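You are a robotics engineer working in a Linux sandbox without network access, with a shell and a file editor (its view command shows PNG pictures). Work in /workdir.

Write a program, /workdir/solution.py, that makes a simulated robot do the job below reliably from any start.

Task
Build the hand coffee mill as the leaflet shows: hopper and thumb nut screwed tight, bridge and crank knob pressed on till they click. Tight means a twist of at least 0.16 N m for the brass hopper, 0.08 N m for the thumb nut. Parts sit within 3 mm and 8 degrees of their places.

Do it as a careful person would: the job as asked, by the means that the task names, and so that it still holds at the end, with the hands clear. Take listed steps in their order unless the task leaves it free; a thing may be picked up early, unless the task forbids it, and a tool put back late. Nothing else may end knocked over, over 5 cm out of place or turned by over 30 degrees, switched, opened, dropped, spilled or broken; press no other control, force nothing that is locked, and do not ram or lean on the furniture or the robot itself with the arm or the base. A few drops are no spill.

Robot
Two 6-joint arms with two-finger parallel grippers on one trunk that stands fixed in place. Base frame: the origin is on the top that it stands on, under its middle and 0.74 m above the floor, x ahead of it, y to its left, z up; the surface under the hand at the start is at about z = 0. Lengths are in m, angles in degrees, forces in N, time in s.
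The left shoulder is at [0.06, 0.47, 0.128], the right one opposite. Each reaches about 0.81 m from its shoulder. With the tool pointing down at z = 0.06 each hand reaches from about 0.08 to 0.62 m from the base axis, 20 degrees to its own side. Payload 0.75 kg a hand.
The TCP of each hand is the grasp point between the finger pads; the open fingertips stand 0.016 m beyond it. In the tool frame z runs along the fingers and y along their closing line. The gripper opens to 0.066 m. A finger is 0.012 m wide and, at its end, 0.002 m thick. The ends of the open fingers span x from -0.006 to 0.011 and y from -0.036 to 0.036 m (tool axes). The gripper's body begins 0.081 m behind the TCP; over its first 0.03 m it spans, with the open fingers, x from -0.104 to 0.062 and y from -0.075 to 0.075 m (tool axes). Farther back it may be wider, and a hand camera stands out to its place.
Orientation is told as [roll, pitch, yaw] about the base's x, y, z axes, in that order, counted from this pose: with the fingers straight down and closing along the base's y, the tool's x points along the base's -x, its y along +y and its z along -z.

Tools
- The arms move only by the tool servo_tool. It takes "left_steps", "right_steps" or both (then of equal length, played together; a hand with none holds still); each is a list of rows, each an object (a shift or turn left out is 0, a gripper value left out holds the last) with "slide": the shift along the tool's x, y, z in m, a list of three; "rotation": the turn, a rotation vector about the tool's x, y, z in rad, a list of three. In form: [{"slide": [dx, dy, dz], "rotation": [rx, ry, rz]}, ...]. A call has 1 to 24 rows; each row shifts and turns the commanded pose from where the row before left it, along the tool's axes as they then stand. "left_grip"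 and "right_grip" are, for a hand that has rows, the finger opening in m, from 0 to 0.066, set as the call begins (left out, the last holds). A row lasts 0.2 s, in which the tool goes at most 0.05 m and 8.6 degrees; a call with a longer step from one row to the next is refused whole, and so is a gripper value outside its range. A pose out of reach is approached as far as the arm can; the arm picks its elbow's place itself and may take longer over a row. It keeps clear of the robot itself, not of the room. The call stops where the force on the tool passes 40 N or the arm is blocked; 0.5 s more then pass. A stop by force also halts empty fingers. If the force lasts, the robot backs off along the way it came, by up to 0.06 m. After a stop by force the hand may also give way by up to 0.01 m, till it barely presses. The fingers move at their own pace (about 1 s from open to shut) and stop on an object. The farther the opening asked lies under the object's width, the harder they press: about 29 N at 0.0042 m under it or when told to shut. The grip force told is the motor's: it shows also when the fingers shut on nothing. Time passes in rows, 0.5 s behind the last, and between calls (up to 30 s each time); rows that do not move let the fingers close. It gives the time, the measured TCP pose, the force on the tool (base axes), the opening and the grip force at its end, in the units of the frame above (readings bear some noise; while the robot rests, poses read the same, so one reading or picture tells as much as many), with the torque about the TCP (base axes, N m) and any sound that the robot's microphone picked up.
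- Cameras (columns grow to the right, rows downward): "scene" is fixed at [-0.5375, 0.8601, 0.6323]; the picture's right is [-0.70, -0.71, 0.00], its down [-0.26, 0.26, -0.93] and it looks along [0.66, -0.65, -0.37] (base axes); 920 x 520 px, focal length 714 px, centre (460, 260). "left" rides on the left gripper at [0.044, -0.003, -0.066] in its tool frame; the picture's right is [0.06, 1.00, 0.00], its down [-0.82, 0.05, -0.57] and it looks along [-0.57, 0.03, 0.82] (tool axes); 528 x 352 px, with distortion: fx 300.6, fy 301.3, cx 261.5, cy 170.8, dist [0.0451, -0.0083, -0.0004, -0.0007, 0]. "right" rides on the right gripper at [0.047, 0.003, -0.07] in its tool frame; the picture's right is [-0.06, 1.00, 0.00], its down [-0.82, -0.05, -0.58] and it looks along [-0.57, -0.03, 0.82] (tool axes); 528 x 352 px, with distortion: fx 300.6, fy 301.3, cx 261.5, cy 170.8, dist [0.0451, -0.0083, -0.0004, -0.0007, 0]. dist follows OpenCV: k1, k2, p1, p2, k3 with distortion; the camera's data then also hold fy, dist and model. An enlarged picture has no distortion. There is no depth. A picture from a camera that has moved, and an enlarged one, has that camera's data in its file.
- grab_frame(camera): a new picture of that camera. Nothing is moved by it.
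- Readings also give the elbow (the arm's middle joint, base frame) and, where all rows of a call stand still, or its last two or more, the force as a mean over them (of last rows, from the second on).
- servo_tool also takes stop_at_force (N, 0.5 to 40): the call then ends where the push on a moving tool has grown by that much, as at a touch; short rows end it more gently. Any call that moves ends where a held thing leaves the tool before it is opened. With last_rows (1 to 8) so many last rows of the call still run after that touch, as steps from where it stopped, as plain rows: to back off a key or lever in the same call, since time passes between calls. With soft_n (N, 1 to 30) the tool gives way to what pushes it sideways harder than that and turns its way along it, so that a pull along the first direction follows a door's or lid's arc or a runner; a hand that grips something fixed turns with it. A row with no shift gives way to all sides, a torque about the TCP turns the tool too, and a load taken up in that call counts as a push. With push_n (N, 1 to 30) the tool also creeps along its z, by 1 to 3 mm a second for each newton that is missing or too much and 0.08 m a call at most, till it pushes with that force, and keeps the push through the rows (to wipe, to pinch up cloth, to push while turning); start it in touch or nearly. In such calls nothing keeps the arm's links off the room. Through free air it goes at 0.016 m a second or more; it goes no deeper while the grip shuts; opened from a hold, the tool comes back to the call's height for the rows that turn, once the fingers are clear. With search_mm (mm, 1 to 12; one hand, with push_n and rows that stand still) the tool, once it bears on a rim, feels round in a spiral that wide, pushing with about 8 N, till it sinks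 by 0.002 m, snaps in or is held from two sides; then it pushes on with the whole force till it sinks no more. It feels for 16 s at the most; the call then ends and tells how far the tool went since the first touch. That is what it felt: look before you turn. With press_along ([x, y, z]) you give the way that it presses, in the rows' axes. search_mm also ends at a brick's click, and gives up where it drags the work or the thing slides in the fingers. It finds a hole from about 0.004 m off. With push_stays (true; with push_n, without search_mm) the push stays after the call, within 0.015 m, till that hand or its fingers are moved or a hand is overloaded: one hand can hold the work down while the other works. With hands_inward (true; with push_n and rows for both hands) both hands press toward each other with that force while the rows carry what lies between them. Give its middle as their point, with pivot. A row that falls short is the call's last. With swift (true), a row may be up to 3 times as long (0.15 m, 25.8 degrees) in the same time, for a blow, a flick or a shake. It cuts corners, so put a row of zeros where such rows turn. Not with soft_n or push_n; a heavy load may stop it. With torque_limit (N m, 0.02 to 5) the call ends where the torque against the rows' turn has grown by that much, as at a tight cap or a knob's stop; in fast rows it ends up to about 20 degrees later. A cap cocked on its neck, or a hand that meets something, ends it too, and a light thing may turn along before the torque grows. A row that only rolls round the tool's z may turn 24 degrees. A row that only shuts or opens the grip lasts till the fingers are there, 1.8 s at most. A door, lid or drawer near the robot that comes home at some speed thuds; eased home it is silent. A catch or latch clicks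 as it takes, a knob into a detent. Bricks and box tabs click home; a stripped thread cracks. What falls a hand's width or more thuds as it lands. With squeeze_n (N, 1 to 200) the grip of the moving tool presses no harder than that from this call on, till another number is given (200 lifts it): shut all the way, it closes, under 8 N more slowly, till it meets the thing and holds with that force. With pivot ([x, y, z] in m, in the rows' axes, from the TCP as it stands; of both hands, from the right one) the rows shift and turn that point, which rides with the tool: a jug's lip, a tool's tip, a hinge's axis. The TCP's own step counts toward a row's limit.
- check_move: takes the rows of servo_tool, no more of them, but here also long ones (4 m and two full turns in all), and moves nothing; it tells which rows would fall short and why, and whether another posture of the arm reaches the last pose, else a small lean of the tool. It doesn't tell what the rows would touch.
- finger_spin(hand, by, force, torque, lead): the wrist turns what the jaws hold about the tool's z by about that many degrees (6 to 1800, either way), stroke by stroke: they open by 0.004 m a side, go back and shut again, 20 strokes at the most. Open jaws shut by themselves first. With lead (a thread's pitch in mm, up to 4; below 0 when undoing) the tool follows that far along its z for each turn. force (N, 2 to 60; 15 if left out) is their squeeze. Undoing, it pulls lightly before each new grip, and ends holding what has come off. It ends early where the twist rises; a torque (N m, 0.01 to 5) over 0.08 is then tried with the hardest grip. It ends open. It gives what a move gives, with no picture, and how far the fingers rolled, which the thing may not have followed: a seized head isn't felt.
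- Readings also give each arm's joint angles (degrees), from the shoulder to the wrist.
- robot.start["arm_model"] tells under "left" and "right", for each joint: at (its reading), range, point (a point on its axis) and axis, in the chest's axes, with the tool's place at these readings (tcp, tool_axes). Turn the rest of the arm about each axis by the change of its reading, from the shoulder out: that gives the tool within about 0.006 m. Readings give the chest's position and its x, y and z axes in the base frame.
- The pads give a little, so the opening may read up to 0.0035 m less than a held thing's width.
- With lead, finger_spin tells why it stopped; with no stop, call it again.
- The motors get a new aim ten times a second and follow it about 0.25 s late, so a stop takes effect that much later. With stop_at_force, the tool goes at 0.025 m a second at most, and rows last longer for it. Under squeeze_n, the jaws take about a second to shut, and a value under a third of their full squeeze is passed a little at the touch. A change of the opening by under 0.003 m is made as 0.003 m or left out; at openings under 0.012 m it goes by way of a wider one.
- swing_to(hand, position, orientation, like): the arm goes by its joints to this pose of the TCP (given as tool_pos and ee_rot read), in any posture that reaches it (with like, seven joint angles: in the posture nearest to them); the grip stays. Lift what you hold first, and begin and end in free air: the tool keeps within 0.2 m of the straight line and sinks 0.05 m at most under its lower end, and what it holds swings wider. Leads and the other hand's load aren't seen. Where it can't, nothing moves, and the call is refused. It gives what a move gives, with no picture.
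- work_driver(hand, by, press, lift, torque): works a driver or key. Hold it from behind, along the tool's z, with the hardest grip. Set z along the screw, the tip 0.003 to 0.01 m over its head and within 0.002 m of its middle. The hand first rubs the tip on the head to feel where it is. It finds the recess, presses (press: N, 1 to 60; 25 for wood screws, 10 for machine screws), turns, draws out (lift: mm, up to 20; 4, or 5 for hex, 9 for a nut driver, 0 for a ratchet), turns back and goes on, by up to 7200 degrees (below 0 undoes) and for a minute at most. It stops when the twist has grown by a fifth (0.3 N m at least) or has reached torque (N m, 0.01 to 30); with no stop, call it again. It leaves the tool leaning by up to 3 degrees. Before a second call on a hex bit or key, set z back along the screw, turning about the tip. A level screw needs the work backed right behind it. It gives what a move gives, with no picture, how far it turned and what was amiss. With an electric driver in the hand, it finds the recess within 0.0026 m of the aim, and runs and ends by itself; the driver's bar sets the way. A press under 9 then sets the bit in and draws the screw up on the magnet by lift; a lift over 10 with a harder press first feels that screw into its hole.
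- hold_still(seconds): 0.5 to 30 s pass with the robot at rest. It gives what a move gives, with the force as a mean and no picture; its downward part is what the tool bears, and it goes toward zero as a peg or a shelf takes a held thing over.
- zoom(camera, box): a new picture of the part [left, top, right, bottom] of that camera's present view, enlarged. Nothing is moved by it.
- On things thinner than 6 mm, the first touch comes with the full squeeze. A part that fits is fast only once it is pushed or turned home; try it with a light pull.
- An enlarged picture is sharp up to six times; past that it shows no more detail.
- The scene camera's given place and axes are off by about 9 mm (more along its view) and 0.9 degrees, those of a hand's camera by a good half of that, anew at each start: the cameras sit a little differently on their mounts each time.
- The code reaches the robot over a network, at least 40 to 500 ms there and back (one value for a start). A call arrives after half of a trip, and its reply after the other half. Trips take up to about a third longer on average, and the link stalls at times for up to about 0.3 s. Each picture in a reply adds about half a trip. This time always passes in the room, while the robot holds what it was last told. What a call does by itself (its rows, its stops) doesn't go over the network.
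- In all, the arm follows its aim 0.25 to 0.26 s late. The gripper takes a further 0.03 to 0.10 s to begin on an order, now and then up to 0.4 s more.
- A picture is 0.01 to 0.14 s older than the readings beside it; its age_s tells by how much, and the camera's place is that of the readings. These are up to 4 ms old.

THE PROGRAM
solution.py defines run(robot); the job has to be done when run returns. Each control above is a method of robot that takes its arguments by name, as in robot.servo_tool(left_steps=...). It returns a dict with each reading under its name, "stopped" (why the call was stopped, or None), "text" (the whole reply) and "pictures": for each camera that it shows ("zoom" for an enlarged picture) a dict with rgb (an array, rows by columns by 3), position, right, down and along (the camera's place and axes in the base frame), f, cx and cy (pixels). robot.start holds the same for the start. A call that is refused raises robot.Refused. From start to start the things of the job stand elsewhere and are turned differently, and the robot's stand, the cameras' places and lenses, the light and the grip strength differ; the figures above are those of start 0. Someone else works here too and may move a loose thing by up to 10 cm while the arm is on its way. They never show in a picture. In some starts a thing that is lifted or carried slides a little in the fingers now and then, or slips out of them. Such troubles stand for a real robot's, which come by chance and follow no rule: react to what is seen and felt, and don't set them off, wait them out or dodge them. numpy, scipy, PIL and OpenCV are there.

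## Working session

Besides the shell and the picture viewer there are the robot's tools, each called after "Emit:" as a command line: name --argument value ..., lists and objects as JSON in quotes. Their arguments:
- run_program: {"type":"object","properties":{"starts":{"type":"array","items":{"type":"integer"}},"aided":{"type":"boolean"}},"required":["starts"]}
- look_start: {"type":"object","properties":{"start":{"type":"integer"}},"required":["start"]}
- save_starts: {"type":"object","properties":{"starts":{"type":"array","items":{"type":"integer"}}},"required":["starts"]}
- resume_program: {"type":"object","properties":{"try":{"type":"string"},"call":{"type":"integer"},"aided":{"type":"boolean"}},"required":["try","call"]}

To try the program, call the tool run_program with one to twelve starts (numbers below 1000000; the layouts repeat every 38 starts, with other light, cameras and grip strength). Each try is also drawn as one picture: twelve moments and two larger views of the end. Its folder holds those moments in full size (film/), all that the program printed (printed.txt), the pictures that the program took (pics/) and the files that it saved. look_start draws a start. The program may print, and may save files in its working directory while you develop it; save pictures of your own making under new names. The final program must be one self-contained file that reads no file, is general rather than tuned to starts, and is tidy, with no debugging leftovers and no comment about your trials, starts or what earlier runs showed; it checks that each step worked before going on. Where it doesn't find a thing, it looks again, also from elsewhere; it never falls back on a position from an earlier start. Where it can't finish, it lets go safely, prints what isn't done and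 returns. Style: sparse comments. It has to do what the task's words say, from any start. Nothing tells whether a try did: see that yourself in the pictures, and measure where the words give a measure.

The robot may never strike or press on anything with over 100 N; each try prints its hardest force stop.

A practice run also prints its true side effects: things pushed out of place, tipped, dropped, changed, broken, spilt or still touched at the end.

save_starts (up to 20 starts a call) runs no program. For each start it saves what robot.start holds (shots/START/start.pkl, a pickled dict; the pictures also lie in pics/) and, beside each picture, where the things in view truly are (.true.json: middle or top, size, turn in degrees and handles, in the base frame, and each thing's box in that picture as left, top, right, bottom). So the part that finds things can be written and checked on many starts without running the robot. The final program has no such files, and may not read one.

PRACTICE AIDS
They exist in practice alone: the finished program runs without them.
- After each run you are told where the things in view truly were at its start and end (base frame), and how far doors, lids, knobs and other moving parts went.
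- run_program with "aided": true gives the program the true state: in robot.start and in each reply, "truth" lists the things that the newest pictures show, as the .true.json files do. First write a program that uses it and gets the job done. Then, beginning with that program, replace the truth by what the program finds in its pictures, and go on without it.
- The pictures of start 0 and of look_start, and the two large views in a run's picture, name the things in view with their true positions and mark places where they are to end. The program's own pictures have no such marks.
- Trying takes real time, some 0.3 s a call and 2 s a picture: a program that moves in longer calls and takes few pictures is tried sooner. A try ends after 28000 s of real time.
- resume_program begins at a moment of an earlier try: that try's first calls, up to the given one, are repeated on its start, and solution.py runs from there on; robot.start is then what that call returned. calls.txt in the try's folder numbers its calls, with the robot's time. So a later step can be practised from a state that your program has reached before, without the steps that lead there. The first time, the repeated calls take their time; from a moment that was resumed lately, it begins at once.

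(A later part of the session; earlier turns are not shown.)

```bash
cd /workdir; cat src/p5_calib.py src/p6_room.py
```

```text
# ---------------------------------------------------------------- learning the arms' errors

def skew(v):
    return np.array([[0, -v[2], v[1]], [v[2], 0, -v[0]], [-v[1], v[0], 0]])


class Calibration:
    """Joint, bending and camera errors of both arms, fitted to sightings of the case and of the fingertips."""

    def __init__(self, arms):
        self.arms, self.sightings, self.tips, self.stands = arms, [], {}, []

    @property
    def case(self):
        x, y, yaw = self.stands[-1]
        return pose((x, y, 0), EZ * yaw)

    def new_stand(self, T):
        self.stands.append(np.array([T[0, 3], T[1, 3], heading(T[:3, 0])]))

    def add(self, view, fit):
        self.sightings.append((view.arm, view.q, *self.in_camera(view, fit, 0.35 * MM, 0.15 * DEG), len(self.stands) - 1))
        self.solve()

    def add_tips(self, view, fit):
        self.tips[view.arm] = self.in_camera(view, fit, 0.15 * MM, 0.15 * DEG)
        self.solve()

    @staticmethod
    def in_camera(view, fit, shift, turn):
        axes = np.kron(np.eye(2), view.camera[:3, :3])
        doubt = np.linalg.inv(axes.T @ fit.firmness @ axes + stiffness(0.02, 0.2)) + np.linalg.inv(stiffness(shift, turn))
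        return inv(view.camera) @ fit.T, np.linalg.inv(doubt)

    def solve(self):
        for _ in range(4):
            n = 32 + 3 * len(self.stands)
            H, g = np.eye(n) * 1e-2, np.zeros(n)
            for k, arm in enumerate(self.arms):
                own = np.arange(16 * k, 16 * k + 16)
                H[own, own] += ERROR_SIZES ** -2
                g[own] -= arm.errors / ERROR_SIZES ** 2
                if arm in self.tips:
                    seen, firmness = self.tips[arm]
                    J = np.block([[np.eye(3), -skew(seen[:3, 3])], [np.zeros((3, 3)), np.eye(3)]])
                    miss = gap_to(seen, inv(arm.mount))
                    H[np.ix_(own[6:12], own[6:12])] += J.T @ firmness @ J
                    g[own[6:12]] += J.T @ firmness @ miss
            for arm, q, seen, firmness, stand in self.sightings:
                tool, rates, _ = arm.chain(q + arm.bend(q))
                camera = tool @ arm.mount
                back, where = camera[:3, :3].T, camera @ seen
                rates[:3] += np.cross(rates[3:].T, where[:3, 3] - tool[:3, 3]).T
                J, k = np.zeros((6, n)), 16 * self.arms.index(arm)
                J[:, k:k + 6] = np.vstack([back @ rates[:3], back @ rates[3:]])
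                J[:, k + 6:k + 12] = np.block([[np.eye(3), -skew(seen[:3, 3])], [np.zeros((3, 3)), np.eye(3)]])
                J[:, k + 12:k + 16] = J[:, k + 1:k + 5] * arm.load(q)[1:5]
                J[:3, 32 + 3 * stand:34 + 3 * stand], J[3:, 34 + 3 * stand] = -back[:, :2], -back[:, 2]
                x, y, yaw = self.stands[stand]
                miss = gap_to(seen, inv(camera) @ pose((x, y, 0), EZ * yaw))
                miss[3:] -= back[:, 2] * np.round(miss[3:] @ back[:, 2] / (np.pi / 2)) * np.pi / 2
                weight = firmness / (1 + miss @ firmness @ miss / 60) if len(self.sightings) > 12 else firmness
                H += J.T @ weight @ J
                g += J.T @ weight @ miss
            step = np.linalg.solve(H, g)
            for k, arm in enumerate(self.arms):
                arm.errors = arm.errors + step[16 * k:16 * k + 16]
            self.stands = list(np.array(self.stands).reshape(-1, 3) + step[32:].reshape(-1, 3))



# ---------------------------------------------------------------- keeping clear

FINGER = np.array([(16, -6, 11, 0, 3), (-10, -10.5, 14, 0, 14), (-40, -21, 20, 5, 28), (-81, -21, 20, 5, 42)], float)
HAND_BODY = ([(x, y, -96, 15) for x in (-20, 0, 20) for y in range(-60, 61, 20)] + [(47, 0, -76, 16), (47, 0, -96, 16)]
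             + [(x, y, -97, 16) for x in (-42, -66, -90) for y in (-20, 0, 20)]
             + [(0, y, -130, 40) for y in (-25, 25)] + [(-70, 0, -130, 40), (0, 0, -170, 42), (0, 0, -205, 42)])


@lru_cache(64)
def hand_balls(gap_mm):
    balls = list(HAND_BODY)
    for z in (16, 11, 5, -2, -10, -20, -30, -42, -56, -70):
        x0, x1, y0, y1 = (np.interp(-z, -FINGER[:, 0], FINGER[:, k]) for k in range(1, 5))
        balls += [(x, s * (gap_mm / 2 + y), z, 0) for x in np.linspace(x0, x1, 4) for y in (y0, y1) for s in (-1, 1)]
    return np.array(balls) * MM


@lru_cache(64)
def finger_shape(gap_mm):
    shape = Shape()
    for side in (-1, 1):
        def at(x, y, z):
            return x, side * (gap_mm / 2 + y), z
        a, b, b2, c, d = at(-0.94, -0.15, 15.65), at(8.92, 0, 15.9), at(8.92, 1.55, 15.9), at(-10.24, 2.46, -10), at(13.9, 13.57, -10)
        shape.line(a, c, 16).line(a, b, 10).line(b, b2, 1).line(b2, d, 16)
        shape.hull([at(x, y, 16.2) for x in (-1.2, 9.2) for y in (-0.2, 2)]
                   + [at(x, y, z) for z, x0, x1, y0, y1 in FINGER[1:3] for x in (x0, x1) for y in (y0, y1)])
    return shape


class Thing:
    def __init__(self, kind, T):
        self.kind, self.T = kind, T

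    @property
    def middle(self):
        return apply(self.T, self.kind.middle)


class Space:
    """Rounded boxes, and how near balls come to them."""

    def __init__(self, solids):
        backs = np.array([inv(T @ pose(box[:3])) for T, box in solids])
        self.turns, self.shifts = backs[:, :3, :3].transpose(0, 2, 1), backs[:, None, :3, 3]
        boxes = np.array([box for _, box in solids])[:, None]
        self.core, self.corner = boxes[..., 3:6] - boxes[..., 6:] * (1, 1, 0), boxes[..., 6]

    def distances(self, points):
        x, y, z = np.moveaxis(abs(points @ self.turns + self.shifts) - self.core, 2, 0)
        side = np.hypot(np.maximum(x, 0), np.maximum(y, 0)) + np.minimum(np.maximum(x, y), 0) - self.corner
        return (np.hypot(np.maximum(side, 0), np.maximum(z, 0)) + np.minimum(np.maximum(side, z), 0)).min(0)

    def clearance(self, balls):
        return float((self.distances(balls[:, :3]) - balls[:, 3]).min())


def placed(T, balls):
    return np.c_[apply(T, balls[:, :3]), balls[:, 3]]


def arm_balls(arm, q, gap=None, held=None):
    """Balls round the fingers, the hand, the forearm and what is held."""
    tool, _, pivots = arm.chain(q + arm.bend(q))
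    forearm = pivots[2] + np.linspace(0, 0.8, 5)[:, None] * (pivots[4] - pivots[2])
    balls = [placed(tool, hand_balls(round((arm.gap if gap is None else gap) / MM))), np.c_[forearm, (0.055, 0.045, 0.04, 0.04, 0.04)]]
    if held is not None:
        corners = apply(tool @ held.T, held.kind.shape.corners)
        balls.append(np.c_[corners, np.zeros(len(corners))])
    return np.vstack(balls)


def tucked(arm, q, floor, outer):
    """The posture with the hand raised to a height and the wrist drawn into easy reach."""
    T = arm.tool(q)
    wrist = T[:3, 3] - 0.2 * T[:3, 2] - arm.shoulder
    rise = max(floor - T[2, 3], 0)
    out = np.hypot(wrist[0], wrist[1])
    limit = np.sqrt(max(0.57 ** 2 - (wrist[2] + rise) ** 2, 0.04))
    return arm.solve(shifted(T, np.r_[wrist[:2] * (np.clip(out, 0.3, min(outer, limit)) / out - 1), rise]), q)


def sweep(arm, a, b):
    A, B = arm.tool(a), arm.tool(b)
    rows = max(norm(B[:3, 3] - A[:3, 3]) / 0.036, abs(b - a).max() / (7 * DEG), norm(gap_to(A, B)[3:]) / (7 * DEG), 0.01)
    return [a + s * (b - a) for s in arm.timing(rows)]


def route(arm, space, goal, margin=0.02):
    """Motor angles, one set a row, that lead to the goal clear of everything; or None."""
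    ends = [(arm.tool(q)[:3, 3], space.clearance(arm_balls(arm, q, held=arm.held)) - 2 * MM) for q in (arm.q, goal)]

    def clear(q):
        tip = arm.tool(q)[:3, 3]
        need = min(margin, *(room + 0.15 * norm(tip - end) for end, room in ends))
        return space.clearance(arm_balls(arm, q, held=arm.held)) > need

    def detours():
        yield []
        for floor in (0.08, 0.12, 0.16, 0.2, 0.24, 0.29):
            for outer in (0.6, 0.45, 0.35):
                first, last = tucked(arm, arm.q, floor, outer), tucked(arm, goal, floor, outer)
                yield from ([first], [last], [first, last])
        chance = np.random.default_rng(0)
        for _ in range(150):
            yield [tucked(arm, q + chance.normal(0, 0.2, 6), chance.uniform(0.05, 0.3), 0.6) for q in (arm.q, goal)]

    for vias in detours():
        if all(arm.room(q) > 0 for q in vias):
            stops = [arm.q] + vias + [goal]
            path = [q for a, b in zip(stops, stops[1:]) for q in sweep(arm, a, b)]
            if all(clear(q) for q in path[2::4] + path):
                return path
    return None
```

```bash
cd /workdir; cat src/p7_bench.py
```

```text
# ---------------------------------------------------------------- looking, taking and putting down

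SITE = np.array([0.195, 0.0, 0.0])
FLAT = stiffness((0.02, 0.02, 1.5 * MM), (0.5 * DEG, 0.5 * DEG, 10 * DEG))
FREE = stiffness(0.01, 10 * DEG)


def box(middle, half, corner=0.0):
    return np.eye(4), np.r_[middle, half, corner]


def grip_pose(grip, way, lean):
    """The tool's pose on a part, with the lowest corner of the fingers at the grip's height."""
    x = 2 + 7 * np.sin(lean)
    height = grip[3] + 3 * np.cos(lean) + max((11 - x) * np.sin(lean), (-6 - x) * np.sin(lean))
    return pose(np.array([grip[0], grip[1], height]) * MM, hand_turn(way, lean)) @ pose((-x * MM, 0, 3 * MM - TIP))


class Bench:
    def __init__(self, robot):
        self.robot = robot
        self.arms = self.left, self.right = [Arm(robot, side) for side in ('left', 'right')]
        self.calibration = Calibration(self.arms)
        self.case, self.loose, self.built, self.boards = None, [], [], []
        self.room = [box((0, 0, -0.5), (2, 2, 0.5)), box((0, -1.095, 0), (2, 0.5, 2)), box((0, 0, 0), (0.06, 0.06, 1), 0.06)]
        for arm in self.arms:
            self.room += [box(arm.shoulder * (1, 1, 0), (0.105, 0.105, 0.022), 0.04), box(arm.shoulder * (1, 1, 0), (0.07, 0.07, 0.16), 0.07)]

    def mill(self):
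        return [self.case] + [Thing(part.kind, self.case.T @ part.T) for part in self.built] if self.case else []

    def space(self, arm, without=()):
        things = [thing for thing in self.loose + self.mill() if thing not in without]
        other = self.right if arm is self.left else self.left
        balls = [ball for ball in arm_balls(other, other.q) if ball[3] > 0.03] + [np.r_[other.tool()[:3, 3], 0.045]]
        return Space(self.room + self.boards + [(thing.T, bulk) for thing in things for bulk in thing.kind.bulk]
                     + [box(ball[:3], [ball[3]] * 3, ball[3]) for ball in balls])

    def shapes(self, without=()):
        return [(thing.kind.shape, thing.T) for thing in self.loose + self.mill() if thing not in without]

    def go(self, arm, goal, grip=None, without=()):
        path = route(arm, self.space(arm, without), goal)
        if path is None:
            raise Trouble('no free way for the %s arm' % arm.side)
        stop = arm.play(path, grip)
        if stop:
            raise Trouble('the %s arm was stopped: %s' % (arm.side, stop))

    def park(self, arm):
        self.go(arm, arm.solve(pose((0.33, 0.39 * arm.sign, 0.26), hand_turn(-0.3 * arm.sign))))

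    def vantage(self, arm, target, distance, turn=0.0, lean=0.0):
        """A free posture from which the camera sees the target, as near as may be to the one asked for."""
        space, facing = self.space(arm), heading(target - arm.shoulder) + turn
        options = product((0, 20, -20, 45, -45, 90, -90), (0, 10, -10, 20, -20, 32), (0, 0.03, 0.06, 0.1))
        for aside, more, farther in sorted(options, key=lambda o: abs(o[0]) / 2 + abs(o[1]) + 400 * o[2]):
            q = arm.solve(arm.pose_to_see(target, facing + aside * DEG, lean + more * DEG, distance + farther))
            if arm.room(q) > 3 * DEG and space.clearance(arm_balls(arm, q, held=arm.held)) > 0.018:
                return q
        raise Trouble('no place to look from')

    def learn_fingers(self, arm):
        for gap in (0.02, OPEN):
            arm.grip(gap)
            view = arm.snap([110, 20, 418, 225])
            fingers, view.blockers = view.blockers[0][0].bare(), []
            fit = match(view, fingers, view.tool, stiffness(6 * MM, 0.5 * DEG), 0.016, depths=(0.86, 0.93, 1, 1.07, 1.15))
            print('fingers', arm.side, round(fit.score, 2), gap_to(view.tool, fit.T) * 1000)
            self.calibration.add_tips(view, fit)

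    def find_case(self, view, around, reach):
        """Searches a picture for the case, in any turn. Of its four like turns, the nearest to the last is given."""
        found, steps = [], np.arange(-reach, reach + 0.01, 0.06)
        for x, y, yaw in product(steps, steps, np.arange(0, 90, 15) * DEG):
            T = pose(around * (1, 1, 0) + (x, y, 0), EZ * yaw)
            if view.inside(view.pixels(apply(T, CASE.middle))):
                pixels = 0.04 * view.f / norm(T[:3, 3] - view.eye)
                found += slide_search(view, PLAIN_CASE, T, pixels, keep=1, same_height=True, finest=3.0)
        found.sort(key=lambda item: -item[0])
        fits = [refine([view], PLAIN_CASE, T, FREE, (), (10, 8, 6, 5, 4, 3, 2, 1.5, 1.2)) for _, T in found[:6]]
        fit = max(fits, key=lambda fit: fit.score * min(fit.count, 150))
        print('find case', [round(s, 2) for s, _ in found[:6]], [round(f.score, 2) for f in fits], fit.T[:3, 3])
        off = heading(fit.T[:3, 0]) - heading(self.case.T[:3, 0])
        fit.T = fit.T @ pose(turn=EZ * (wrap(off, np.pi / 2) - off))
        return fit

    def sight_case(self, arm, turn=0.0, lean=0.0, distance=0.24, first=False):
        for _ in range(3):
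            self.go(arm, self.vantage(arm, self.case.middle, distance, turn, lean))
            view = arm.look(self.case.middle, 0.2 if first else 0.17)
            fit = match(view, CASE.shape, self.case.T, FREE, 0.03 if first else 0.015, depths=(0.93, 1, 1.07) if first else (1,))
            print('case', arm.side, round(fit.score, 2), gap_to(self.case.T, fit.T) / np.r_[[MM] * 3, [DEG] * 3])
            if fit.score > 0.55:
                self.calibration.add(view, fit)
                self.case.T = self.calibration.case
                return
            fit = self.find_case(arm.look(), self.case.middle, 0.12)
            if fit.score > 0.5:
                self.calibration.new_stand(fit.T)
                self.case.T = self.calibration.case
        raise Trouble('the case is not to be seen')

    def plan_grips(self, arm, thing, usable=lambda held: 0.0, leans=(0, 8, -8, 16, -16, 25, -25, 35, -35)):
        """The best free grip: the postures over it and on it, the opening, and the part's pose in the hand."""
        space, best = self.space(arm, [thing]), None
        for lean in np.array(leans) * DEG:
            for rank, grip in enumerate(thing.kind.grips):
                cost = abs(lean) / DEG + 2 * rank
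                for way in np.arange(0, 360, 15) * DEG if grip[4] is None else [grip[4] * DEG]:
                    if best and best[0] < cost:
                        break
                    G = grip_pose(grip, way, lean)
                    on = arm.solve(thing.T @ G)
                    rise = thing.kind.height - grip[3] * MM + 0.015
                    over = arm.solve(shifted(thing.T @ G, thing.T[:3, 2] * min(rise, 0.05)), on) if arm.room(on) > 0 else None
                    if arm.room(over) <= 0:
                        continue
                    for spare in (12, 7):
                        opening = min((grip[2] + spare) * MM, OPEN)
                        free = min(space.clearance(arm_balls(arm, q, opening)) for q in (on, (on + over) / 2, over))
                        if free > 0.6 * MM:
                            total = (cost + 12 - spare + 3 * max(3 - free / MM, 0) + abs(on[5]) / DEG / 40 + abs(on[3]) / DEG / 20
                                     + max(12 - arm.room(over) / DEG, 0) / 2)
                            if not best or total < best[0]:
                                total += usable(inv(G))
                                if total < (best[0] if best else np.inf):
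                                    best = total, over, on, opening, G
        return best and best[1:]

    def see_thing(self, arm, thing, prior=FREE, reach=0.012):
        view = arm.look(thing.middle, thing.kind.size + 2 * reach)
        fit = match(view, thing.kind.shape, thing.T, prior, reach, self.shapes([thing]))
        print('see', thing.kind.name, round(fit.score, 2), fit.count, gap_to(thing.T, fit.T) / np.r_[[MM] * 3, [DEG] * 3])
        self.robot.note(view=(thing.kind.name, fit.T, view.camera))
        return fit

    def see_held(self, arm):
        held, tool = arm.held, arm.tool()
        view = arm.look(apply(tool, held.middle), held.kind.size + 0.012)
        axes = np.kron(np.eye(2), view.tool[:3, :3])
        prior = axes @ stiffness((4 * MM, 1 * MM, 4 * MM), (2 * DEG, 8 * DEG, 3 * DEG)) @ axes.T
        fit = match(view, held.kind.shape, view.tool @ held.T, prior, 0.004, depths=(1,))
        print('held', held.kind.name, round(fit.score, 2), fit.count, gap_to(held.T, inv(view.tool) @ fit.T) / np.r_[[MM] * 3, [DEG] * 3], 'gap', arm.gap)
        self.robot.note(view=(held.kind.name, fit.T, view.camera))
        held.T = inv(view.tool) @ fit.T
        return fit

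    def take(self, arm, thing, usable=lambda held: 0.0, lift=0.02):
        self.go(arm, self.vantage(arm, thing.middle, 0.15 + 0.5 * thing.kind.size), OPEN)
        thing.T = self.see_thing(arm, thing, FLAT).T
        over, on, opening, G = self.plan_grips(arm, thing, usable)
        self.go(arm, over, opening)
        thing.T = self.see_thing(arm, thing, FLAT, 0.004).T
        goal, up = thing.T @ G, thing.T[:3, 2]
        arm.settle(shifted(goal, up * ((arm.tool()[:3, 3] - goal[:3, 3]) @ up)), 0.8 * MM, 3)
        arm.move(goal, 0.05)
        arm.settle(goal, 0.6 * MM, 3)
        print('at grip', gap_to(arm.tool(), goal)[:3] / MM)
        held = Thing(thing.kind, inv(arm.tool()) @ thing.T)
        arm.grip(0)
        if thing in self.loose:
            self.loose.remove(thing)
        arm.held = held
        arm.move(shifted(arm.tool(), lift * EZ), 0.05, learn=False)
        self.see_held(arm)

    def see_case(self, arm):
        view = arm.look(self.case.middle, 0.19)
        if arm.held:
            view.blockers.append((arm.held.kind.shape, view.tool @ arm.held.T))
        fit = match(view, CASE.shape, self.case.T, FLAT, 0.008, self.shapes([self.case]))
        print('case', round(fit.score, 2), fit.count, gap_to(self.case.T, fit.T) / np.r_[[MM] * 3, [DEG] * 3])
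        self.robot.note(view=('case', fit.T, view.camera))
        self.case.T = fit.T

    def plan_put(self, arm, held, target, rise, turns=None, without=()):
        """The cheapest turn about the target's axis in which the arm can lower the part onto it."""
        space, best = self.space(arm, without), (np.inf, None)
        for turn in np.arange(0, 360, 20) * DEG if turns is None else turns:
            tool = target @ pose(turn=EZ * turn) @ inv(held)
            low = arm.solve(tool)
            high = arm.solve(shifted(tool, rise), low) if arm.room(low) > 0 else None
            if arm.room(high) > 0:
                cost = abs(low[5]) / DEG / 40 + abs(low[3]) / DEG / 20 + max(14 - arm.room(high) / DEG, 0) / 2
                if cost < best[0] and min(space.clearance(arm_balls(arm, q, 0.03)) for q in (low, high)) > 0:
                    best = cost, turn
        return best
```

```bash
cd /workdir; for f in dev/h.py dev/e.py dev/f.py dev/s1.py dev/t6.py dev/sv.py dev/build.py dev/notes.py dev/pr.sh dev/vz.py; do echo "#### $f"; cat $f; done
```

```text
#### dev/h.py
import pickle,types,glob
import builtins
_out=None
def print(*a,**k):
    global _out
    _out=_out or open('out.txt','w'); builtins.print(*a,**k,file=_out,flush=True)
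np.set_printoptions(precision=2,suppress=True,linewidth=200)
KN={'mill case':CASE,'grounds drawer':DRAWER,'ball bearing':BEARING,'spindle':SPINDLE,'cone burr':CONE,'ring burr':RING,'brass hopper':HOPPER,'bearing bridge':BRIDGE,'hopper lid':LID,'spacer':SPACER,'crank':CRANK,'thumb nut':NUT,'crank knob':KNOB}
KINDS_BY={k.name:k for k in KN.values()}
def tpose(t):
    k=KN[t['name']]; return pose(t['centre'],[0,0,t['yaw']*DEG])@pose(-k.middle)
class Pk(pickle.Pickler):
    def persistent_id(s,o):
        if isinstance(o,Kind): return ('kind',o.name)
        if isinstance(o,Log): return ('robot',)
        if isinstance(o,type) and globals().get(o.__name__) is o and o.__module__==__name__: return ('class',o.__name__)
def checkpoint(b,tag):
    for a in b.arms: a.reply={k:v for k,v in a.reply.items() if k not in('pictures','scene','left','right')}
    Pk(open(f'ck_{tag}.pkl','wb')).dump((b,b.robot.n)); print('CHECKPOINT',tag,b.robot.n)
def restore(robot,run,tag):
    class Up(pickle.Unpickler):
        def persistent_load(s,p): return KINDS_BY[p[1]] if p[0]=='kind' else robot if p[0]=='robot' else globals()[p[1]]
    b,n=Up(open(glob.glob(f'/workdir/runs/{run:03d}_*/ck_{tag}.pkl')[0],'rb')).load(); robot.n=n
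    return b
def from_truth(b,robot):
    seen={}
    for t in truth(robot.start): seen[(t['name'],tuple(t['centre']))]=t
    for t in seen.values():
        if t['name']=='mill case': b.case=Thing(CASE,tpose(t)); b.calibration.new_stand(b.case.T)
        elif t['name'] in KN:
            b.loose.append(Thing(KN[t['name']],tpose(t)))
            if t['name']=='spindle': b.boards.append(box((*t['centre'][:2],0.017),(0.0105,0.0105,0.017),0.0105))
        elif 'board' in t['name']: b.boards.append((pose((*t['centre'][:2],0),EZ*t['yaw']*DEG),np.r_[0,0,0.0045,0.13,0.14,0.0045,0]))
    b.room.append(box((0.68,-0.28,0),(0.17,0.22,0.27)))
def tell(b,*names,near=0.15):
    out={}
    for cam in ('scene','left','right'):
        for t in truth(b.robot.grab_frame(camera=cam)):
            if t['name'] in names and (t['name']!='ball bearing' or norm(np.array(t['centre'])[:2]-b.case.T[:2,3])<near): out[t['name'],tuple(t['centre'])]=t
        if set(names)<={k[0] for k in out}: break
    print('   TRUE',' | '.join(f"{t['name']} {np.round(np.array(t['centre'])*1000).astype(int)} yaw {t['yaw']:.0f} tilt {t['tilt']} z {t['foot_top_z'][0]*1000:.0f}..{t['foot_top_z'][1]*1000:.0f}" for t in out.values()))
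def extra(r):
    return [l for l in r['text'].split('\n') if not l.startswith(('left_','right_','chest','time','left joints','right joints'))]
def fz(arm,tag=''):
    print('  ',tag,'F',arm.force,'tq',arm.reply[arm.side+'_torque'],'gap',arm.gap,*extra(arm.reply))
#### dev/e.py
U=np.r_[[MM]*3,[DEG]*3]
def slide(b,arm,goal):
    case=b.case
    def usable(held): return 0 if arm.room(arm.solve(goal@inv(held)))>0.1 else np.inf
    over,on,opening,G=b.plan_grips(arm,case,usable)
    b.go(arm,over,opening)
    arm.settle(shifted(case.T@G,EZ*0.02),0.8*MM); arm.move(case.T@G,0.04); arm.settle(case.T@G,0.6*MM); fz(arm,'on')
    held=inv(arm.tool())@case.T
    arm.grip(0); fz(arm,'shut')
    g=gap_to(arm.tool()@held,goal)
    arm.move(goal@inv(held),0.06,force=EZ*5+2*unit(g[:3]*(1,1,0))); fz(arm,'drag'); tell(b,'mill case')
    arm.play([arm.q],learn=False); fz(arm,'relax')
    case.T=arm.tool()@held; case.T=pose(case.T[:3,3]*(1,1,0),EZ*heading(case.T[:3,0]))
    arm.grip(OPEN); arm.move(shifted(arm.tool(),EZ*0.04),0.05); tell(b,'mill case')
    b.calibration.new_stand(case.T)
def begin(robot):
    b=Bench(robot); from_truth(b,robot)
    for arm in b.arms: b.learn_fingers(arm)
    b.park(b.right)
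    for arm in b.arms:
        for k,(turn,lean,d) in enumerate([(0,10,.26),(55,10,.25),(-50,5,.24),(90,25,.25),(0,35,.27)]):
            b.sight_case(arm,turn*DEG*arm.sign,lean*DEG,d,k==0)
        b.park(arm)
    for _ in range(3):
        slide(b,b.right,pose(SITE,EZ*90*DEG))
        for arm in b.arms[::-1]:
            for k,(turn,lean,d) in enumerate([(0,5,.2),(60,0,.2),(-60,0,.2),(0,0,.26)]):
                b.sight_case(arm,turn*DEG*arm.sign,lean*DEG,d,k==0)
            print(arm.errors[:6]/DEG,arm.errors[6:9]/MM,arm.errors[9:]/DEG,b.calibration.stands)
            b.park(arm)
        if norm(b.case.T[:3,3]-SITE)<0.02: break
    checkpoint(b,'site'); return b
def drawer(b):
    arm=b.left; th=[t for t in b.loose if t.kind is DRAWER][0]
    def seat(out,up=0,aside=0,yaw=0): return b.case.T@pose((aside,0.038-out,0.014+up),EZ*yaw*DEG)@pose((0,-0.045,0))
    b.take(arm,th,lambda held:b.plan_put(arm,held,seat(0.1),EZ*0.02,[0])[0]+(0 if held[0,1]<0 else 20))
    b.go(arm,arm.solve(seat(0.11,0.012)@inv(arm.held.T)))
    b.see_case(arm); b.see_held(arm)
    print(arm.settle(seat(0.107,0.002,-0.004,8)@inv(arm.held.T),0.5*MM)); b.see_case(arm); b.see_held(arm)
    rel=lambda:gap_to(np.eye(4),inv(seat(0)@pose((0,0.045,0)))@arm.tool()@arm.held.T@pose((0,0.045,0)))/U
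    for a in ((0.097,0.001,-0.004,8),(0.0885,0.0,-0.004,8),(0.0885,0.0,0.0015,8),(0.0865,0.0,0.0015,3),(0.08,0.0,0.001,0),(0.065,0,0,0),(0.043,0,0,0)):
        arm.move(seat(*a)@inv(arm.held.T),0.03,learn=False); print(a,rel()); fz(arm); tell(b,'grounds drawer','mill case')
    arm.look(b.case.middle,0.2)
    assert rel()[1]>-60
    arm.grip(OPEN); arm.held=None; arm.move(shifted(arm.tool(),EZ*0.05)); tell(b,'grounds drawer','mill case')
    P=lambda out,z:seat(out)@pose((0,-0.064-0.011,z+0.016),hand_turn(90*DEG))
    arm.move(P(0.065,0.06),grip=0.0); arm.move(P(0.065,0.01))
    for out in (0.03,0.01,0,-0.005,-0.01,-0.015):
        arm.move(P(out,0.01),0.03,learn=False); print(out,gap_to(P(0,0.01),arm.tool())/U); fz(arm); tell(b,'grounds drawer','mill case'); arm.look(b.case.middle,0.2)
    arm.move(P(0.03,0.01)); arm.move(P(0.03,0.1),grip=OPEN)
    b.built.append(Thing(DRAWER,pose((0,-0.007,0.014))))
    checkpoint(b,'drawer')
def put(b,arm,kind,name,entry,low=-0.001,seat=None,steps=(),release=True,at=(0,0),turns=None):
    seat=kind.seat if seat is None else seat
    th=[t for t in b.loose if t.kind is kind][0]
    target=lambda z:b.case.T@pose((*at,z))
    skip=[b.case]
    b.take(arm,th,lambda held:b.plan_put(arm,held,target(seat+max(low,0)),EZ*(entry-seat-max(low,0)+0.005),turns,skip)[0],0.04 if kind is SPINDLE else 0.02)
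    tell(b,name)
    cost,turn=b.plan_put(arm,arm.held.T,target(seat+max(low,0)),EZ*(entry-seat-max(low,0)+0.005),turns,skip)
    P=lambda z:target(z)@pose(turn=EZ*turn)@inv(arm.held.T)
    rel=lambda:gap_to(target(seat)@pose(turn=EZ*turn),arm.tool()@arm.held.T)/U
    b.go(arm,arm.solve(P(max(entry,0.095)+0.012)))
    b.see_case(arm); b.see_held(arm)
    arm.move(P(entry+0.006),0.04); print(rel()); arm.move(P(entry+0.003),0.03); print(rel()); arm.settle(P(entry+0.003),0.6*MM,4); print(rel())
    checkpoint(b,name.replace(' ','_')+'_over')
    for z in (*steps,seat+low):
        arm.move(P(z),0.03,learn=False); print('to',z,rel()); fz(arm); tell(b,name)
    b.see_held(arm); b.see_case(arm); print(rel())
    if release: let_go(b,arm,name,seat)
    return P
def let_go(b,arm,name,seat):
    kind=arm.held.kind
    arm.play([arm.q],learn=False); arm.grip(arm.gap+0.008); fz(arm,'open'); arm.held=None; tell(b,name)
    X=arm.tool(); arm.move(shifted(X,EZ*max(0.02,(0.215 if any(t.kind is SPINDLE for t in b.built) or kind is SPINDLE else 0.13)-X[2,3])),0.06); tell(b,name,'mill case')
    b.built.append(Thing(kind,pose((0,0,seat)))); arm.look(apply(b.case.T,(0,0,seat)),0.1)
    checkpoint(b,name.replace(' ','_'))
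#### dev/f.py
TOP=0.1885
def spindle_of(b): return [t for t in b.built if t.kind is SPINDLE][0]
def top_of(b): return apply(b.case.T@spindle_of(b).T,(0,0,0.129))
def see_spindle(b,arm):
    sp=spindle_of(b); T=b.case.T@sp.T
    v=arm.look(apply(T,(0,0,0.115)),0.06)
    if arm.held: v.blockers.append((arm.held.kind.shape,v.tool@arm.held.T))
    bl=[(k,X) for k,X in b.shapes() if k is not SPINDLE.shape]
    fit=match(v,SPINDLE.shape,T,stiffness((3*MM,3*MM,0.5*MM),(1.5*DEG,1.5*DEG,1*DEG)),0.006,bl)
    b.robot.note(view=('spindle',fit.T,v.camera))
    top=apply(inv(b.case.T)@fit.T,(0,0,0.129)); print('spindle',round(fit.score,2),fit.count,top/MM)
    R=rot(turn_between(EZ,top-(0,0,0.08)))@rot(EZ*heading(sp.T[:3,0])); sp.T=pose(np.array([0,0,0.08])-R[:,2]*0.0205,R)
def press(b,arm,z,gap,forces=(5,12,20,26),name=None,at=(0,0),near=None):
    near=arm.tool() if near is None else near
    f=heading(-near[:3,0]); P=lambda h:pose(apply(b.case.T,(*at,h+TIP)),hand_turn(f))@pose((-0.004,0,0))
    arm.move(P(z+0.008),0.05,grip=gap); arm.settle(P(z+0.006),0.7*MM,2)
    for F in forces:
        h=arm.tool()[2,3]-TIP
        arm.move(P(min(h,z+0.006)-0.003),0.02,force=-EZ*F); print('press',F,gap_to(P(z),arm.tool())/U); fz(arm); tell(b,name)
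    return P
def put2(b,arm,kind,name,entry,steps,over_top=True,turns=None,at=(0,0)):
    seat=kind.seat
    th=[t for t in b.loose if t.kind is kind][0]
    skip=[b.case]
    low=max(steps[-1],seat)
    plan=lambda held:b.plan_put(arm,held,b.case.T@pose((*at,low)),EZ*(entry-low+0.005),turns,skip)
    b.take(arm,th,lambda held:plan(held)[0],0.02)
    tell(b,name)
    cost,turn=plan(arm.held.T)
    def target(z):
        sp=spindle_of(b).T; off=(sp[:3,2]*(min(z,TOP)-0.08))[:2] if over_top else np.zeros(2)
        return b.case.T@pose((*(off+at),z),EZ*turn)
    P=lambda z:target(z)@inv(arm.held.T)
    rel=lambda:gap_to(target((arm.tool()@arm.held.T)[2,3])@pose((0,0,-(arm.tool()@arm.held.T)[2,3])),arm.tool()@arm.held.T)/U
    X=P(entry+0.012); back=-X[:3,0]*(1,1,0)*(kind.radius*0.9+0.002)
    b.go(arm,[q for q in (arm.solve(shifted(X,back*k)) for k in ((1,0.7,0.4,0) if over_top else (0,))) if arm.room(q)>0][0])
    b.see_case(arm); b.see_held(arm)
    if over_top: see_spindle(b,arm)
    arm.move(P(entry+0.007),0.04); print(rel()); arm.move(P(entry+0.002),0.03); print(rel()); arm.settle(P(entry+0.002),0.6*MM,4); print(rel())
    checkpoint(b,name.replace(' ','_')+'_over')
    for z in steps:
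        arm.move(P(z),0.03,learn=False); print('to',z,rel()); fz(arm); tell(b,name,'spindle')
    b.see_held(arm)
    return P,rel
def release(b,arm,name,more=0.008):
    kind=arm.held.kind
    arm.play([arm.q],learn=False); arm.grip(arm.gap+more); fz(arm,'open'); arm.held=None; tell(b,name,'spindle')
    b.built.append(Thing(kind,pose((0,0,kind.seat))))
def leave(b,arm,name):
    X=arm.tool(); arm.move(shifted(X,EZ*max(0.02,0.215-X[2,3])),0.06,learn=False); tell(b,name,'spindle','mill case')
    arm.grip(OPEN); arm.look(apply(b.case.T,(0,0,0.13)),0.15)
    checkpoint(b,name.replace(' ','_'))
def roll(arm,to,force=0,rate=8,**o):
    n=int(abs(to-arm.q[5])/DEG/rate)+1; q0=arm.q.copy()
    down=arm.solve(shifted(arm.tool(),-EZ*0.002),arm.q)-arm.q
    lag=np.clip(down/(0.1*DEG),-1,1)*(force>0); lag[5]=np.sign(to-q0[5]); lag[[0,3]]=0
    aims=[arm.aim_for(np.r_[q0[:5],q0[5]+(to-q0[5])*(k+1)/n],lag,-EZ*force) for k in range(n)]
    return arm.send(aims,**o)
#### dev/s1.py
U=np.r_[[MM]*3,[DEG]*3]
def find_case(view,around,reach):
    found,steps=[],np.arange(-reach,reach+0.01,0.06)
    for x,y,yaw in product(steps,steps,np.arange(0,90,15)*DEG):
        T=pose(around*(1,1,0)+(x,y,0),EZ*yaw)
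        if view.inside(view.pixels(apply(T,CASE.middle))):
            found+=slide_search(view,PLAIN_CASE,T,0.04*view.f/norm(T[:3,3]-view.eye),keep=1,same_height=True,finest=3.0)
    found.sort(key=lambda item:-item[0])
    fits=[refine([view],PLAIN_CASE,T,stiffness(0.03,10*DEG),(),(10,8,6,5,4,3,2,1.5,1.2)) for _,T in found[:6]]
    fit=max(fits,key=lambda fit:fit.score*min(fit.count,150))
    print('find case',[round(s,2) for s,_ in found[:6]],[round(f.score,2) for f in fits],fit.T[:3,3]/MM,tilt_of(fit.T)/DEG)
    return fit
def run(robot):
    import time
    robot=Log(robot); b=Bench(robot); t0=time.time()
    b.boards=[box((0.3,0,0),(0.7,0.7,0.145)),box((0.82,0,0),(0.3,0.7,0.28))]
    def note(tag,v,T=None): robot.note(view=(tag,T,v.camera),q=v.q,side=v.arm.side,gap=v.arm.gap,tool=v.tool)
    for arm in b.arms: b.learn_fingers(arm)
    b.park(b.right)
    for arm in b.arms:
        mid=np.array([0.36,0,0.045]) if b.case is None else b.case.middle
        b.go(arm,b.vantage(arm,mid,0.34)); v=arm.look(); fit=find_case(v,mid,0.15 if b.case is None else 0.06); note('first',v,fit.T)
        if b.case is None: b.calibration.new_stand(fit.T)
        b.calibration.add(v,fit); b.case=Thing(CASE,b.calibration.case)
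        for turn,lean,d in [(0,15,.28),(55,10,.27),(-50,5,.27),(90,20,.28),(0,-15,.25)]:
            b.go(arm,b.vantage(arm,b.case.middle,d,turn*DEG*arm.sign,lean*DEG)); v=arm.look(b.case.middle,0.2)
            fit=match(v,PLAIN_CASE,b.case.T,FREE,0.03,depths=(0.93,1,1.07)); note('sight',v,fit.T)
            print('case',arm.side,round(fit.score,2),gap_to(b.case.T,fit.T)/U)
            if fit.score>0.5: b.calibration.add(v,fit); b.case.T=b.calibration.case
        print(arm.errors[:6]/DEG,arm.errors[6:9]/MM,arm.errors[9:]/DEG,b.calibration.stands)
        for r,h,l in ((0.38,80,-10),(0.38,45,-10),(0.38,10,-10),(0.22,10,-28),(0.22,45,-28),(0.22,80,-28)):
            a=-h*DEG*arm.sign; q=arm.solve(pose(arm.shoulder*(1,1,0)+level(a)*r+EZ*0.22,hand_turn(a,l*DEG)))
            print(q/DEG,b.space(arm).clearance(arm_balls(arm,q)))
            b.go(arm,q)
            for bx in ((0,0,264,176),(264,0,528,176),(132,150,396,326)): note('tile',arm.snap(bx))
        b.park(arm)
    robot.note(errors=[a.errors for a in b.arms],stands=b.calibration.stands)
    print('time',time.time()-t0)
#### dev/t6.py
def see_crank(b,arm,size=0.13):
    crank=[t for t in b.built if t.kind is CRANK][0]; T=b.case.T@crank.T
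    v=arm.look(apply(T,(0.045,0,0.008)),size)
    if arm.held: v.blockers.append((arm.held.kind.shape,v.tool@arm.held.T))
    bl=[(k,X) for k,X in b.shapes() if k is not CRANK.shape]
    prior=stiffness((1.5*MM,1.5*MM,1*MM),(3*DEG,3*DEG,10*DEG))
    fit=max((refine([v],CRANK.shape,T@pose(turn=EZ*a*DEG),prior,bl,(10,8,6,4,3,2,1.5,1.2)) for a in (-10,-5,0,5,10)),key=lambda f:f.score)
    robot=b.robot; robot.note(view=('crank',fit.T,v.camera)); crank.T=inv(b.case.T)@fit.T
    print('crank',round(fit.score,2),fit.count,gap_to(pose((0,0,0.169)),crank.T)/U,'pin',apply(fit.T,(0.078,0,0.026))/MM)
    return fit.T
def run(robot):
    robot=Log(robot); b=restore(robot,34,'knob_let'); arm=b.right; L=b.left
    arm.lost=True; arm.move(shifted(arm.tool(),EZ*0.03),0.05)
    crank=[t for t in b.built if t.kind is CRANK][0]; b.built.append(Thing(KNOB,crank.T@pose((0.078,0,0.009)))); b.park(arm)
    K=b.case.T@b.built[-1].T; knob=b.built.pop()
    def pinch(out,roll): return pose(apply(K,(0,0,0.0115)),b.case.T[:3,:3]@hand_turn(np.pi,88*DEG))@pose(turn=EZ*roll)@pose((-0.003,0,-0.006-out))
    for r in (90,-90): q=L.solve(pinch(0.0,r*DEG)); print(r,q/DEG,L.room(q))
    r=min((90*DEG,-90*DEG),key=lambda r:abs(L.solve(pinch(0,r))[5]))
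    b.go(L,L.solve(pinch(0.045,r)),OPEN)
    K=b.see_thing(L,Thing(KNOB,K),stiffness(3*MM,3*DEG),0.008).T; see_crank(b,L)
    L.settle(pinch(0.03,r),MM,2); L.move(pinch(0,r),0.04); L.settle(pinch(0,r),0.7*MM,3); tell(b,'crank knob','crank','thumb nut')
    def look(): v=L.look(apply(K,(0,0,0.01)),0.07); robot.note(view=('crank knob',K,v.camera))
    look()
    for sq in (10,16,22,200):
        L.grip(0,squeeze_n=sq); fz(L,sq); print(L.reply['left_gripper_force']); L.grip(None); fz(L); tell(b,'crank knob','crank','thumb nut'); look()
    L.grip(OPEN); L.move(pinch(0.04,r),0.04); look(); tell(b,'crank knob','crank','thumb nut','spindle')
    b.park(L)
#### dev/sv.py
from vz import *
import x0,functools
np.set_printoptions(precision=2,suppress=True,linewidth=200)
KN={'mill case':CASE,'grounds drawer':DRAWER,'ball bearing':BEARING,'spindle':SPINDLE,'cone burr':CONE,'ring burr':RING,'brass hopper':HOPPER,'bearing bridge':BRIDGE,'hopper lid':LID,'spacer':SPACER,'crank':CRANK,'thumb nut':NUT,'crank knob':KNOB}
def survey(path):
    L=x0.load(glob.glob(f'/workdir/runs/{path}/log.pkl')[0]); out=[]; last=None; tr={}
    for n,name,kw,d in L:
        if 'truth' in d:
            for t in x0.truth(d): tr[t['name'],tuple(t['centre'])]=t
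        if name=='zoom': last=d['pictures']['zoom']
        if name=='note' and 'view' in kw:
            v=mkview(last); v.tag,v.T,v.camera=kw['view']; v.side=kw['side']; v.tool=kw['tool']; v.blockers=[(finger_shape(round(kw['gap']/MM,1)),v.tool)]; v.n=n; out.append(v)
    return out,list(tr.values())
#### dev/build.py
import glob,sys
src=''.join(open(f).read() for f in sorted(glob.glob('/workdir/src/p*.py')))
if len(sys.argv)>1:
    src+='\n\nimport sys; sys.path.insert(0,"/workdir/dev")\nfrom x0 import Log,truth\n'+open('/workdir/dev/h.py').read()+''.join(open(f).read() for f in sys.argv[1:])
open('/workdir/solution.py','w').write(src.rstrip()+'\n')
compile(src,'solution.py','exec')
#### dev/notes.py
from vz import *
def noted(run):
    L=load(run); out=[]; last=None
    for n,name,kw,d in L:
        if name=='zoom': last=(n,d['pictures']['zoom'])
        if name=='note' and 'view' in kw:
            v=mkview(last[1]); k,T,cam=kw['view']; v.camera=cam; out.append((last[0],k,T,v))
    return out
KB={k.name:k for k in globals().values() if isinstance(k,Kind)}
if __name__=='__main__':
    import argparse
    a=argparse.ArgumentParser(); a.add_argument('run',type=int); a.add_argument('-n',type=int,nargs='*'); a.add_argument('-k',nargs='*'); a.add_argument('-g',type=float,default=1.6); a.add_argument('-c',type=int,default=3); a.add_argument('-s',type=float,default=1); a.add_argument('-x',action='store_true'); a=a.parse_args()
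    ims=[]
    for n,k,T,v in noted(a.run):
        if a.n and n not in a.n or a.k and k not in a.k: continue
        im=draw(v,[] if a.x else [(KB[k].shape,T)],s=a.s,gain=a.g); cv2.putText(im,f'{n} {k}',(3,13),0,0.45,(0,255,255),1); ims.append(im)
    mont(ims,cols=a.c,w=int(528*a.s)); print(len(ims))
#### dev/pr.sh
#!/bin/bash
f=$(ls -d /workdir/runs/${R:-*}*/ | tail -1)out.txt
python3 - "$f" <<'PY' | cut -c1-${W:-260}
import sys,re
out=[]
for l in open(sys.argv[1]):
    t=re.sub(r'\[ +','[',re.sub(' +',' ',l.rstrip()))
    t=re.sub(r' tq \[[^\]]*, ([^,\]]*)\]',r' tz \1',t)
    if l.startswith('   ') and out and not l.lstrip().startswith(('File','~')): out[-1]+=t
    else: out.append(t)
print('\n'.join(out))
PY
#### dev/vz.py
import sys,glob,os
from x0 import load,rgb,Log,Kin,qof,truth,rot_of,rpy_of
from mont import mont
for _f in sorted(glob.glob('/workdir/src/p*.py')): exec(compile(open(_f).read(),_f,'exec'))
np.set_printoptions(precision=2,suppress=True,linewidth=200)
def mkview(p):
    q=dict(p); q['rgb']=rgb(p); return View(q)
def draw(view,items,blockers=(),s=1,gain=1.0):
    im=view.rgb[:,:,::-1].astype(np.float32)
    im=np.ascontiguousarray((255*(im/255)**(1/gain)).astype(np.uint8))
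    im=cv2.resize(im,None,fx=s,fy=s,interpolation=cv2.INTER_CUBIC)
    cols=[(0,255,0),(255,0,255),(0,255,255),(255,255,0),(0,0,255)]
    for k,(sh,T) in enumerate(items):
        _,px,n,_,_=outline(view,sh,T,blockers)
        for p in px: cv2.circle(im,tuple(np.round(((p+0.5)*s-0.5)*8).astype(int)),8 if s>1 else 6,cols[k%5],-1,cv2.LINE_AA,3)
    return im
def fit_dims(build,dims,data,free=None,spreads=(4,3,2,2,1.5,1.2,1.2),prior_mm=1.0,verbose=True,sig={}):
    """data: list of [view,T,blockers]; joint fit of dims and poses"""
    free=list(dims) if free is None else free; d0=dict(dims); dims=dict(dims)
    for sp in spreads:
        sh=build(dims); shs=[build({**dims,k:dims[k]+0.01}) for k in free]
        S=np.diag([1/sig.get(k,prior_mm)**2 for k in free]); g=S@np.array([d0[k]-dims[k] for k in free]); keep=[]
        for item in data:
            v,T,bl=item
            pts,px,n,w,idx=outline(v,sh,T,bl)
            if len(pts)<10: keep.append(None); continue
            miss,cl=nearest_edges(v,px,n,sp); J=pixel_rates(v,pts,n,T[:3,3]); eye=inv(T)[:3,3]
            D=np.array([((v.pixels(apply(T,s.edges(eye)[0][idx]))-px)*n).sum(1)/0.01 for s in shs]).T
            w=w*cl/(1+(miss/(0.7*sp))**2)**2
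            H=(J.T*w)@J+stiffness(0.01,0.1); B=(J.T*w)@D; Hi=np.linalg.inv(H); b=J.T@(w*miss)
            S+=(D.T*w)@D-B.T@Hi@B; g+=D.T@(w*miss)-B.T@Hi@b; keep.append((Hi,B,b))
        dd=np.linalg.solve(S,g)
        for k,x in zip(free,dd): dims[k]+=x
        for item,kk in zip(data,keep):
            if kk: item[1]=nudged(item[1],kk[0]@(kk[2]-kk[1]@dd))
    sd=np.sqrt(np.diag(np.linalg.inv(S)))
    if verbose: print(' '.join(f'{k}={dims[k]:.2f}({s:.2f})' for k,s in zip(free,sd)))
    return dims
def tpose(t):
    return pose(np.array(t['centre'])-[0,0,t['size'][2]/2],[0,0,t['yaw']*DEG])
```

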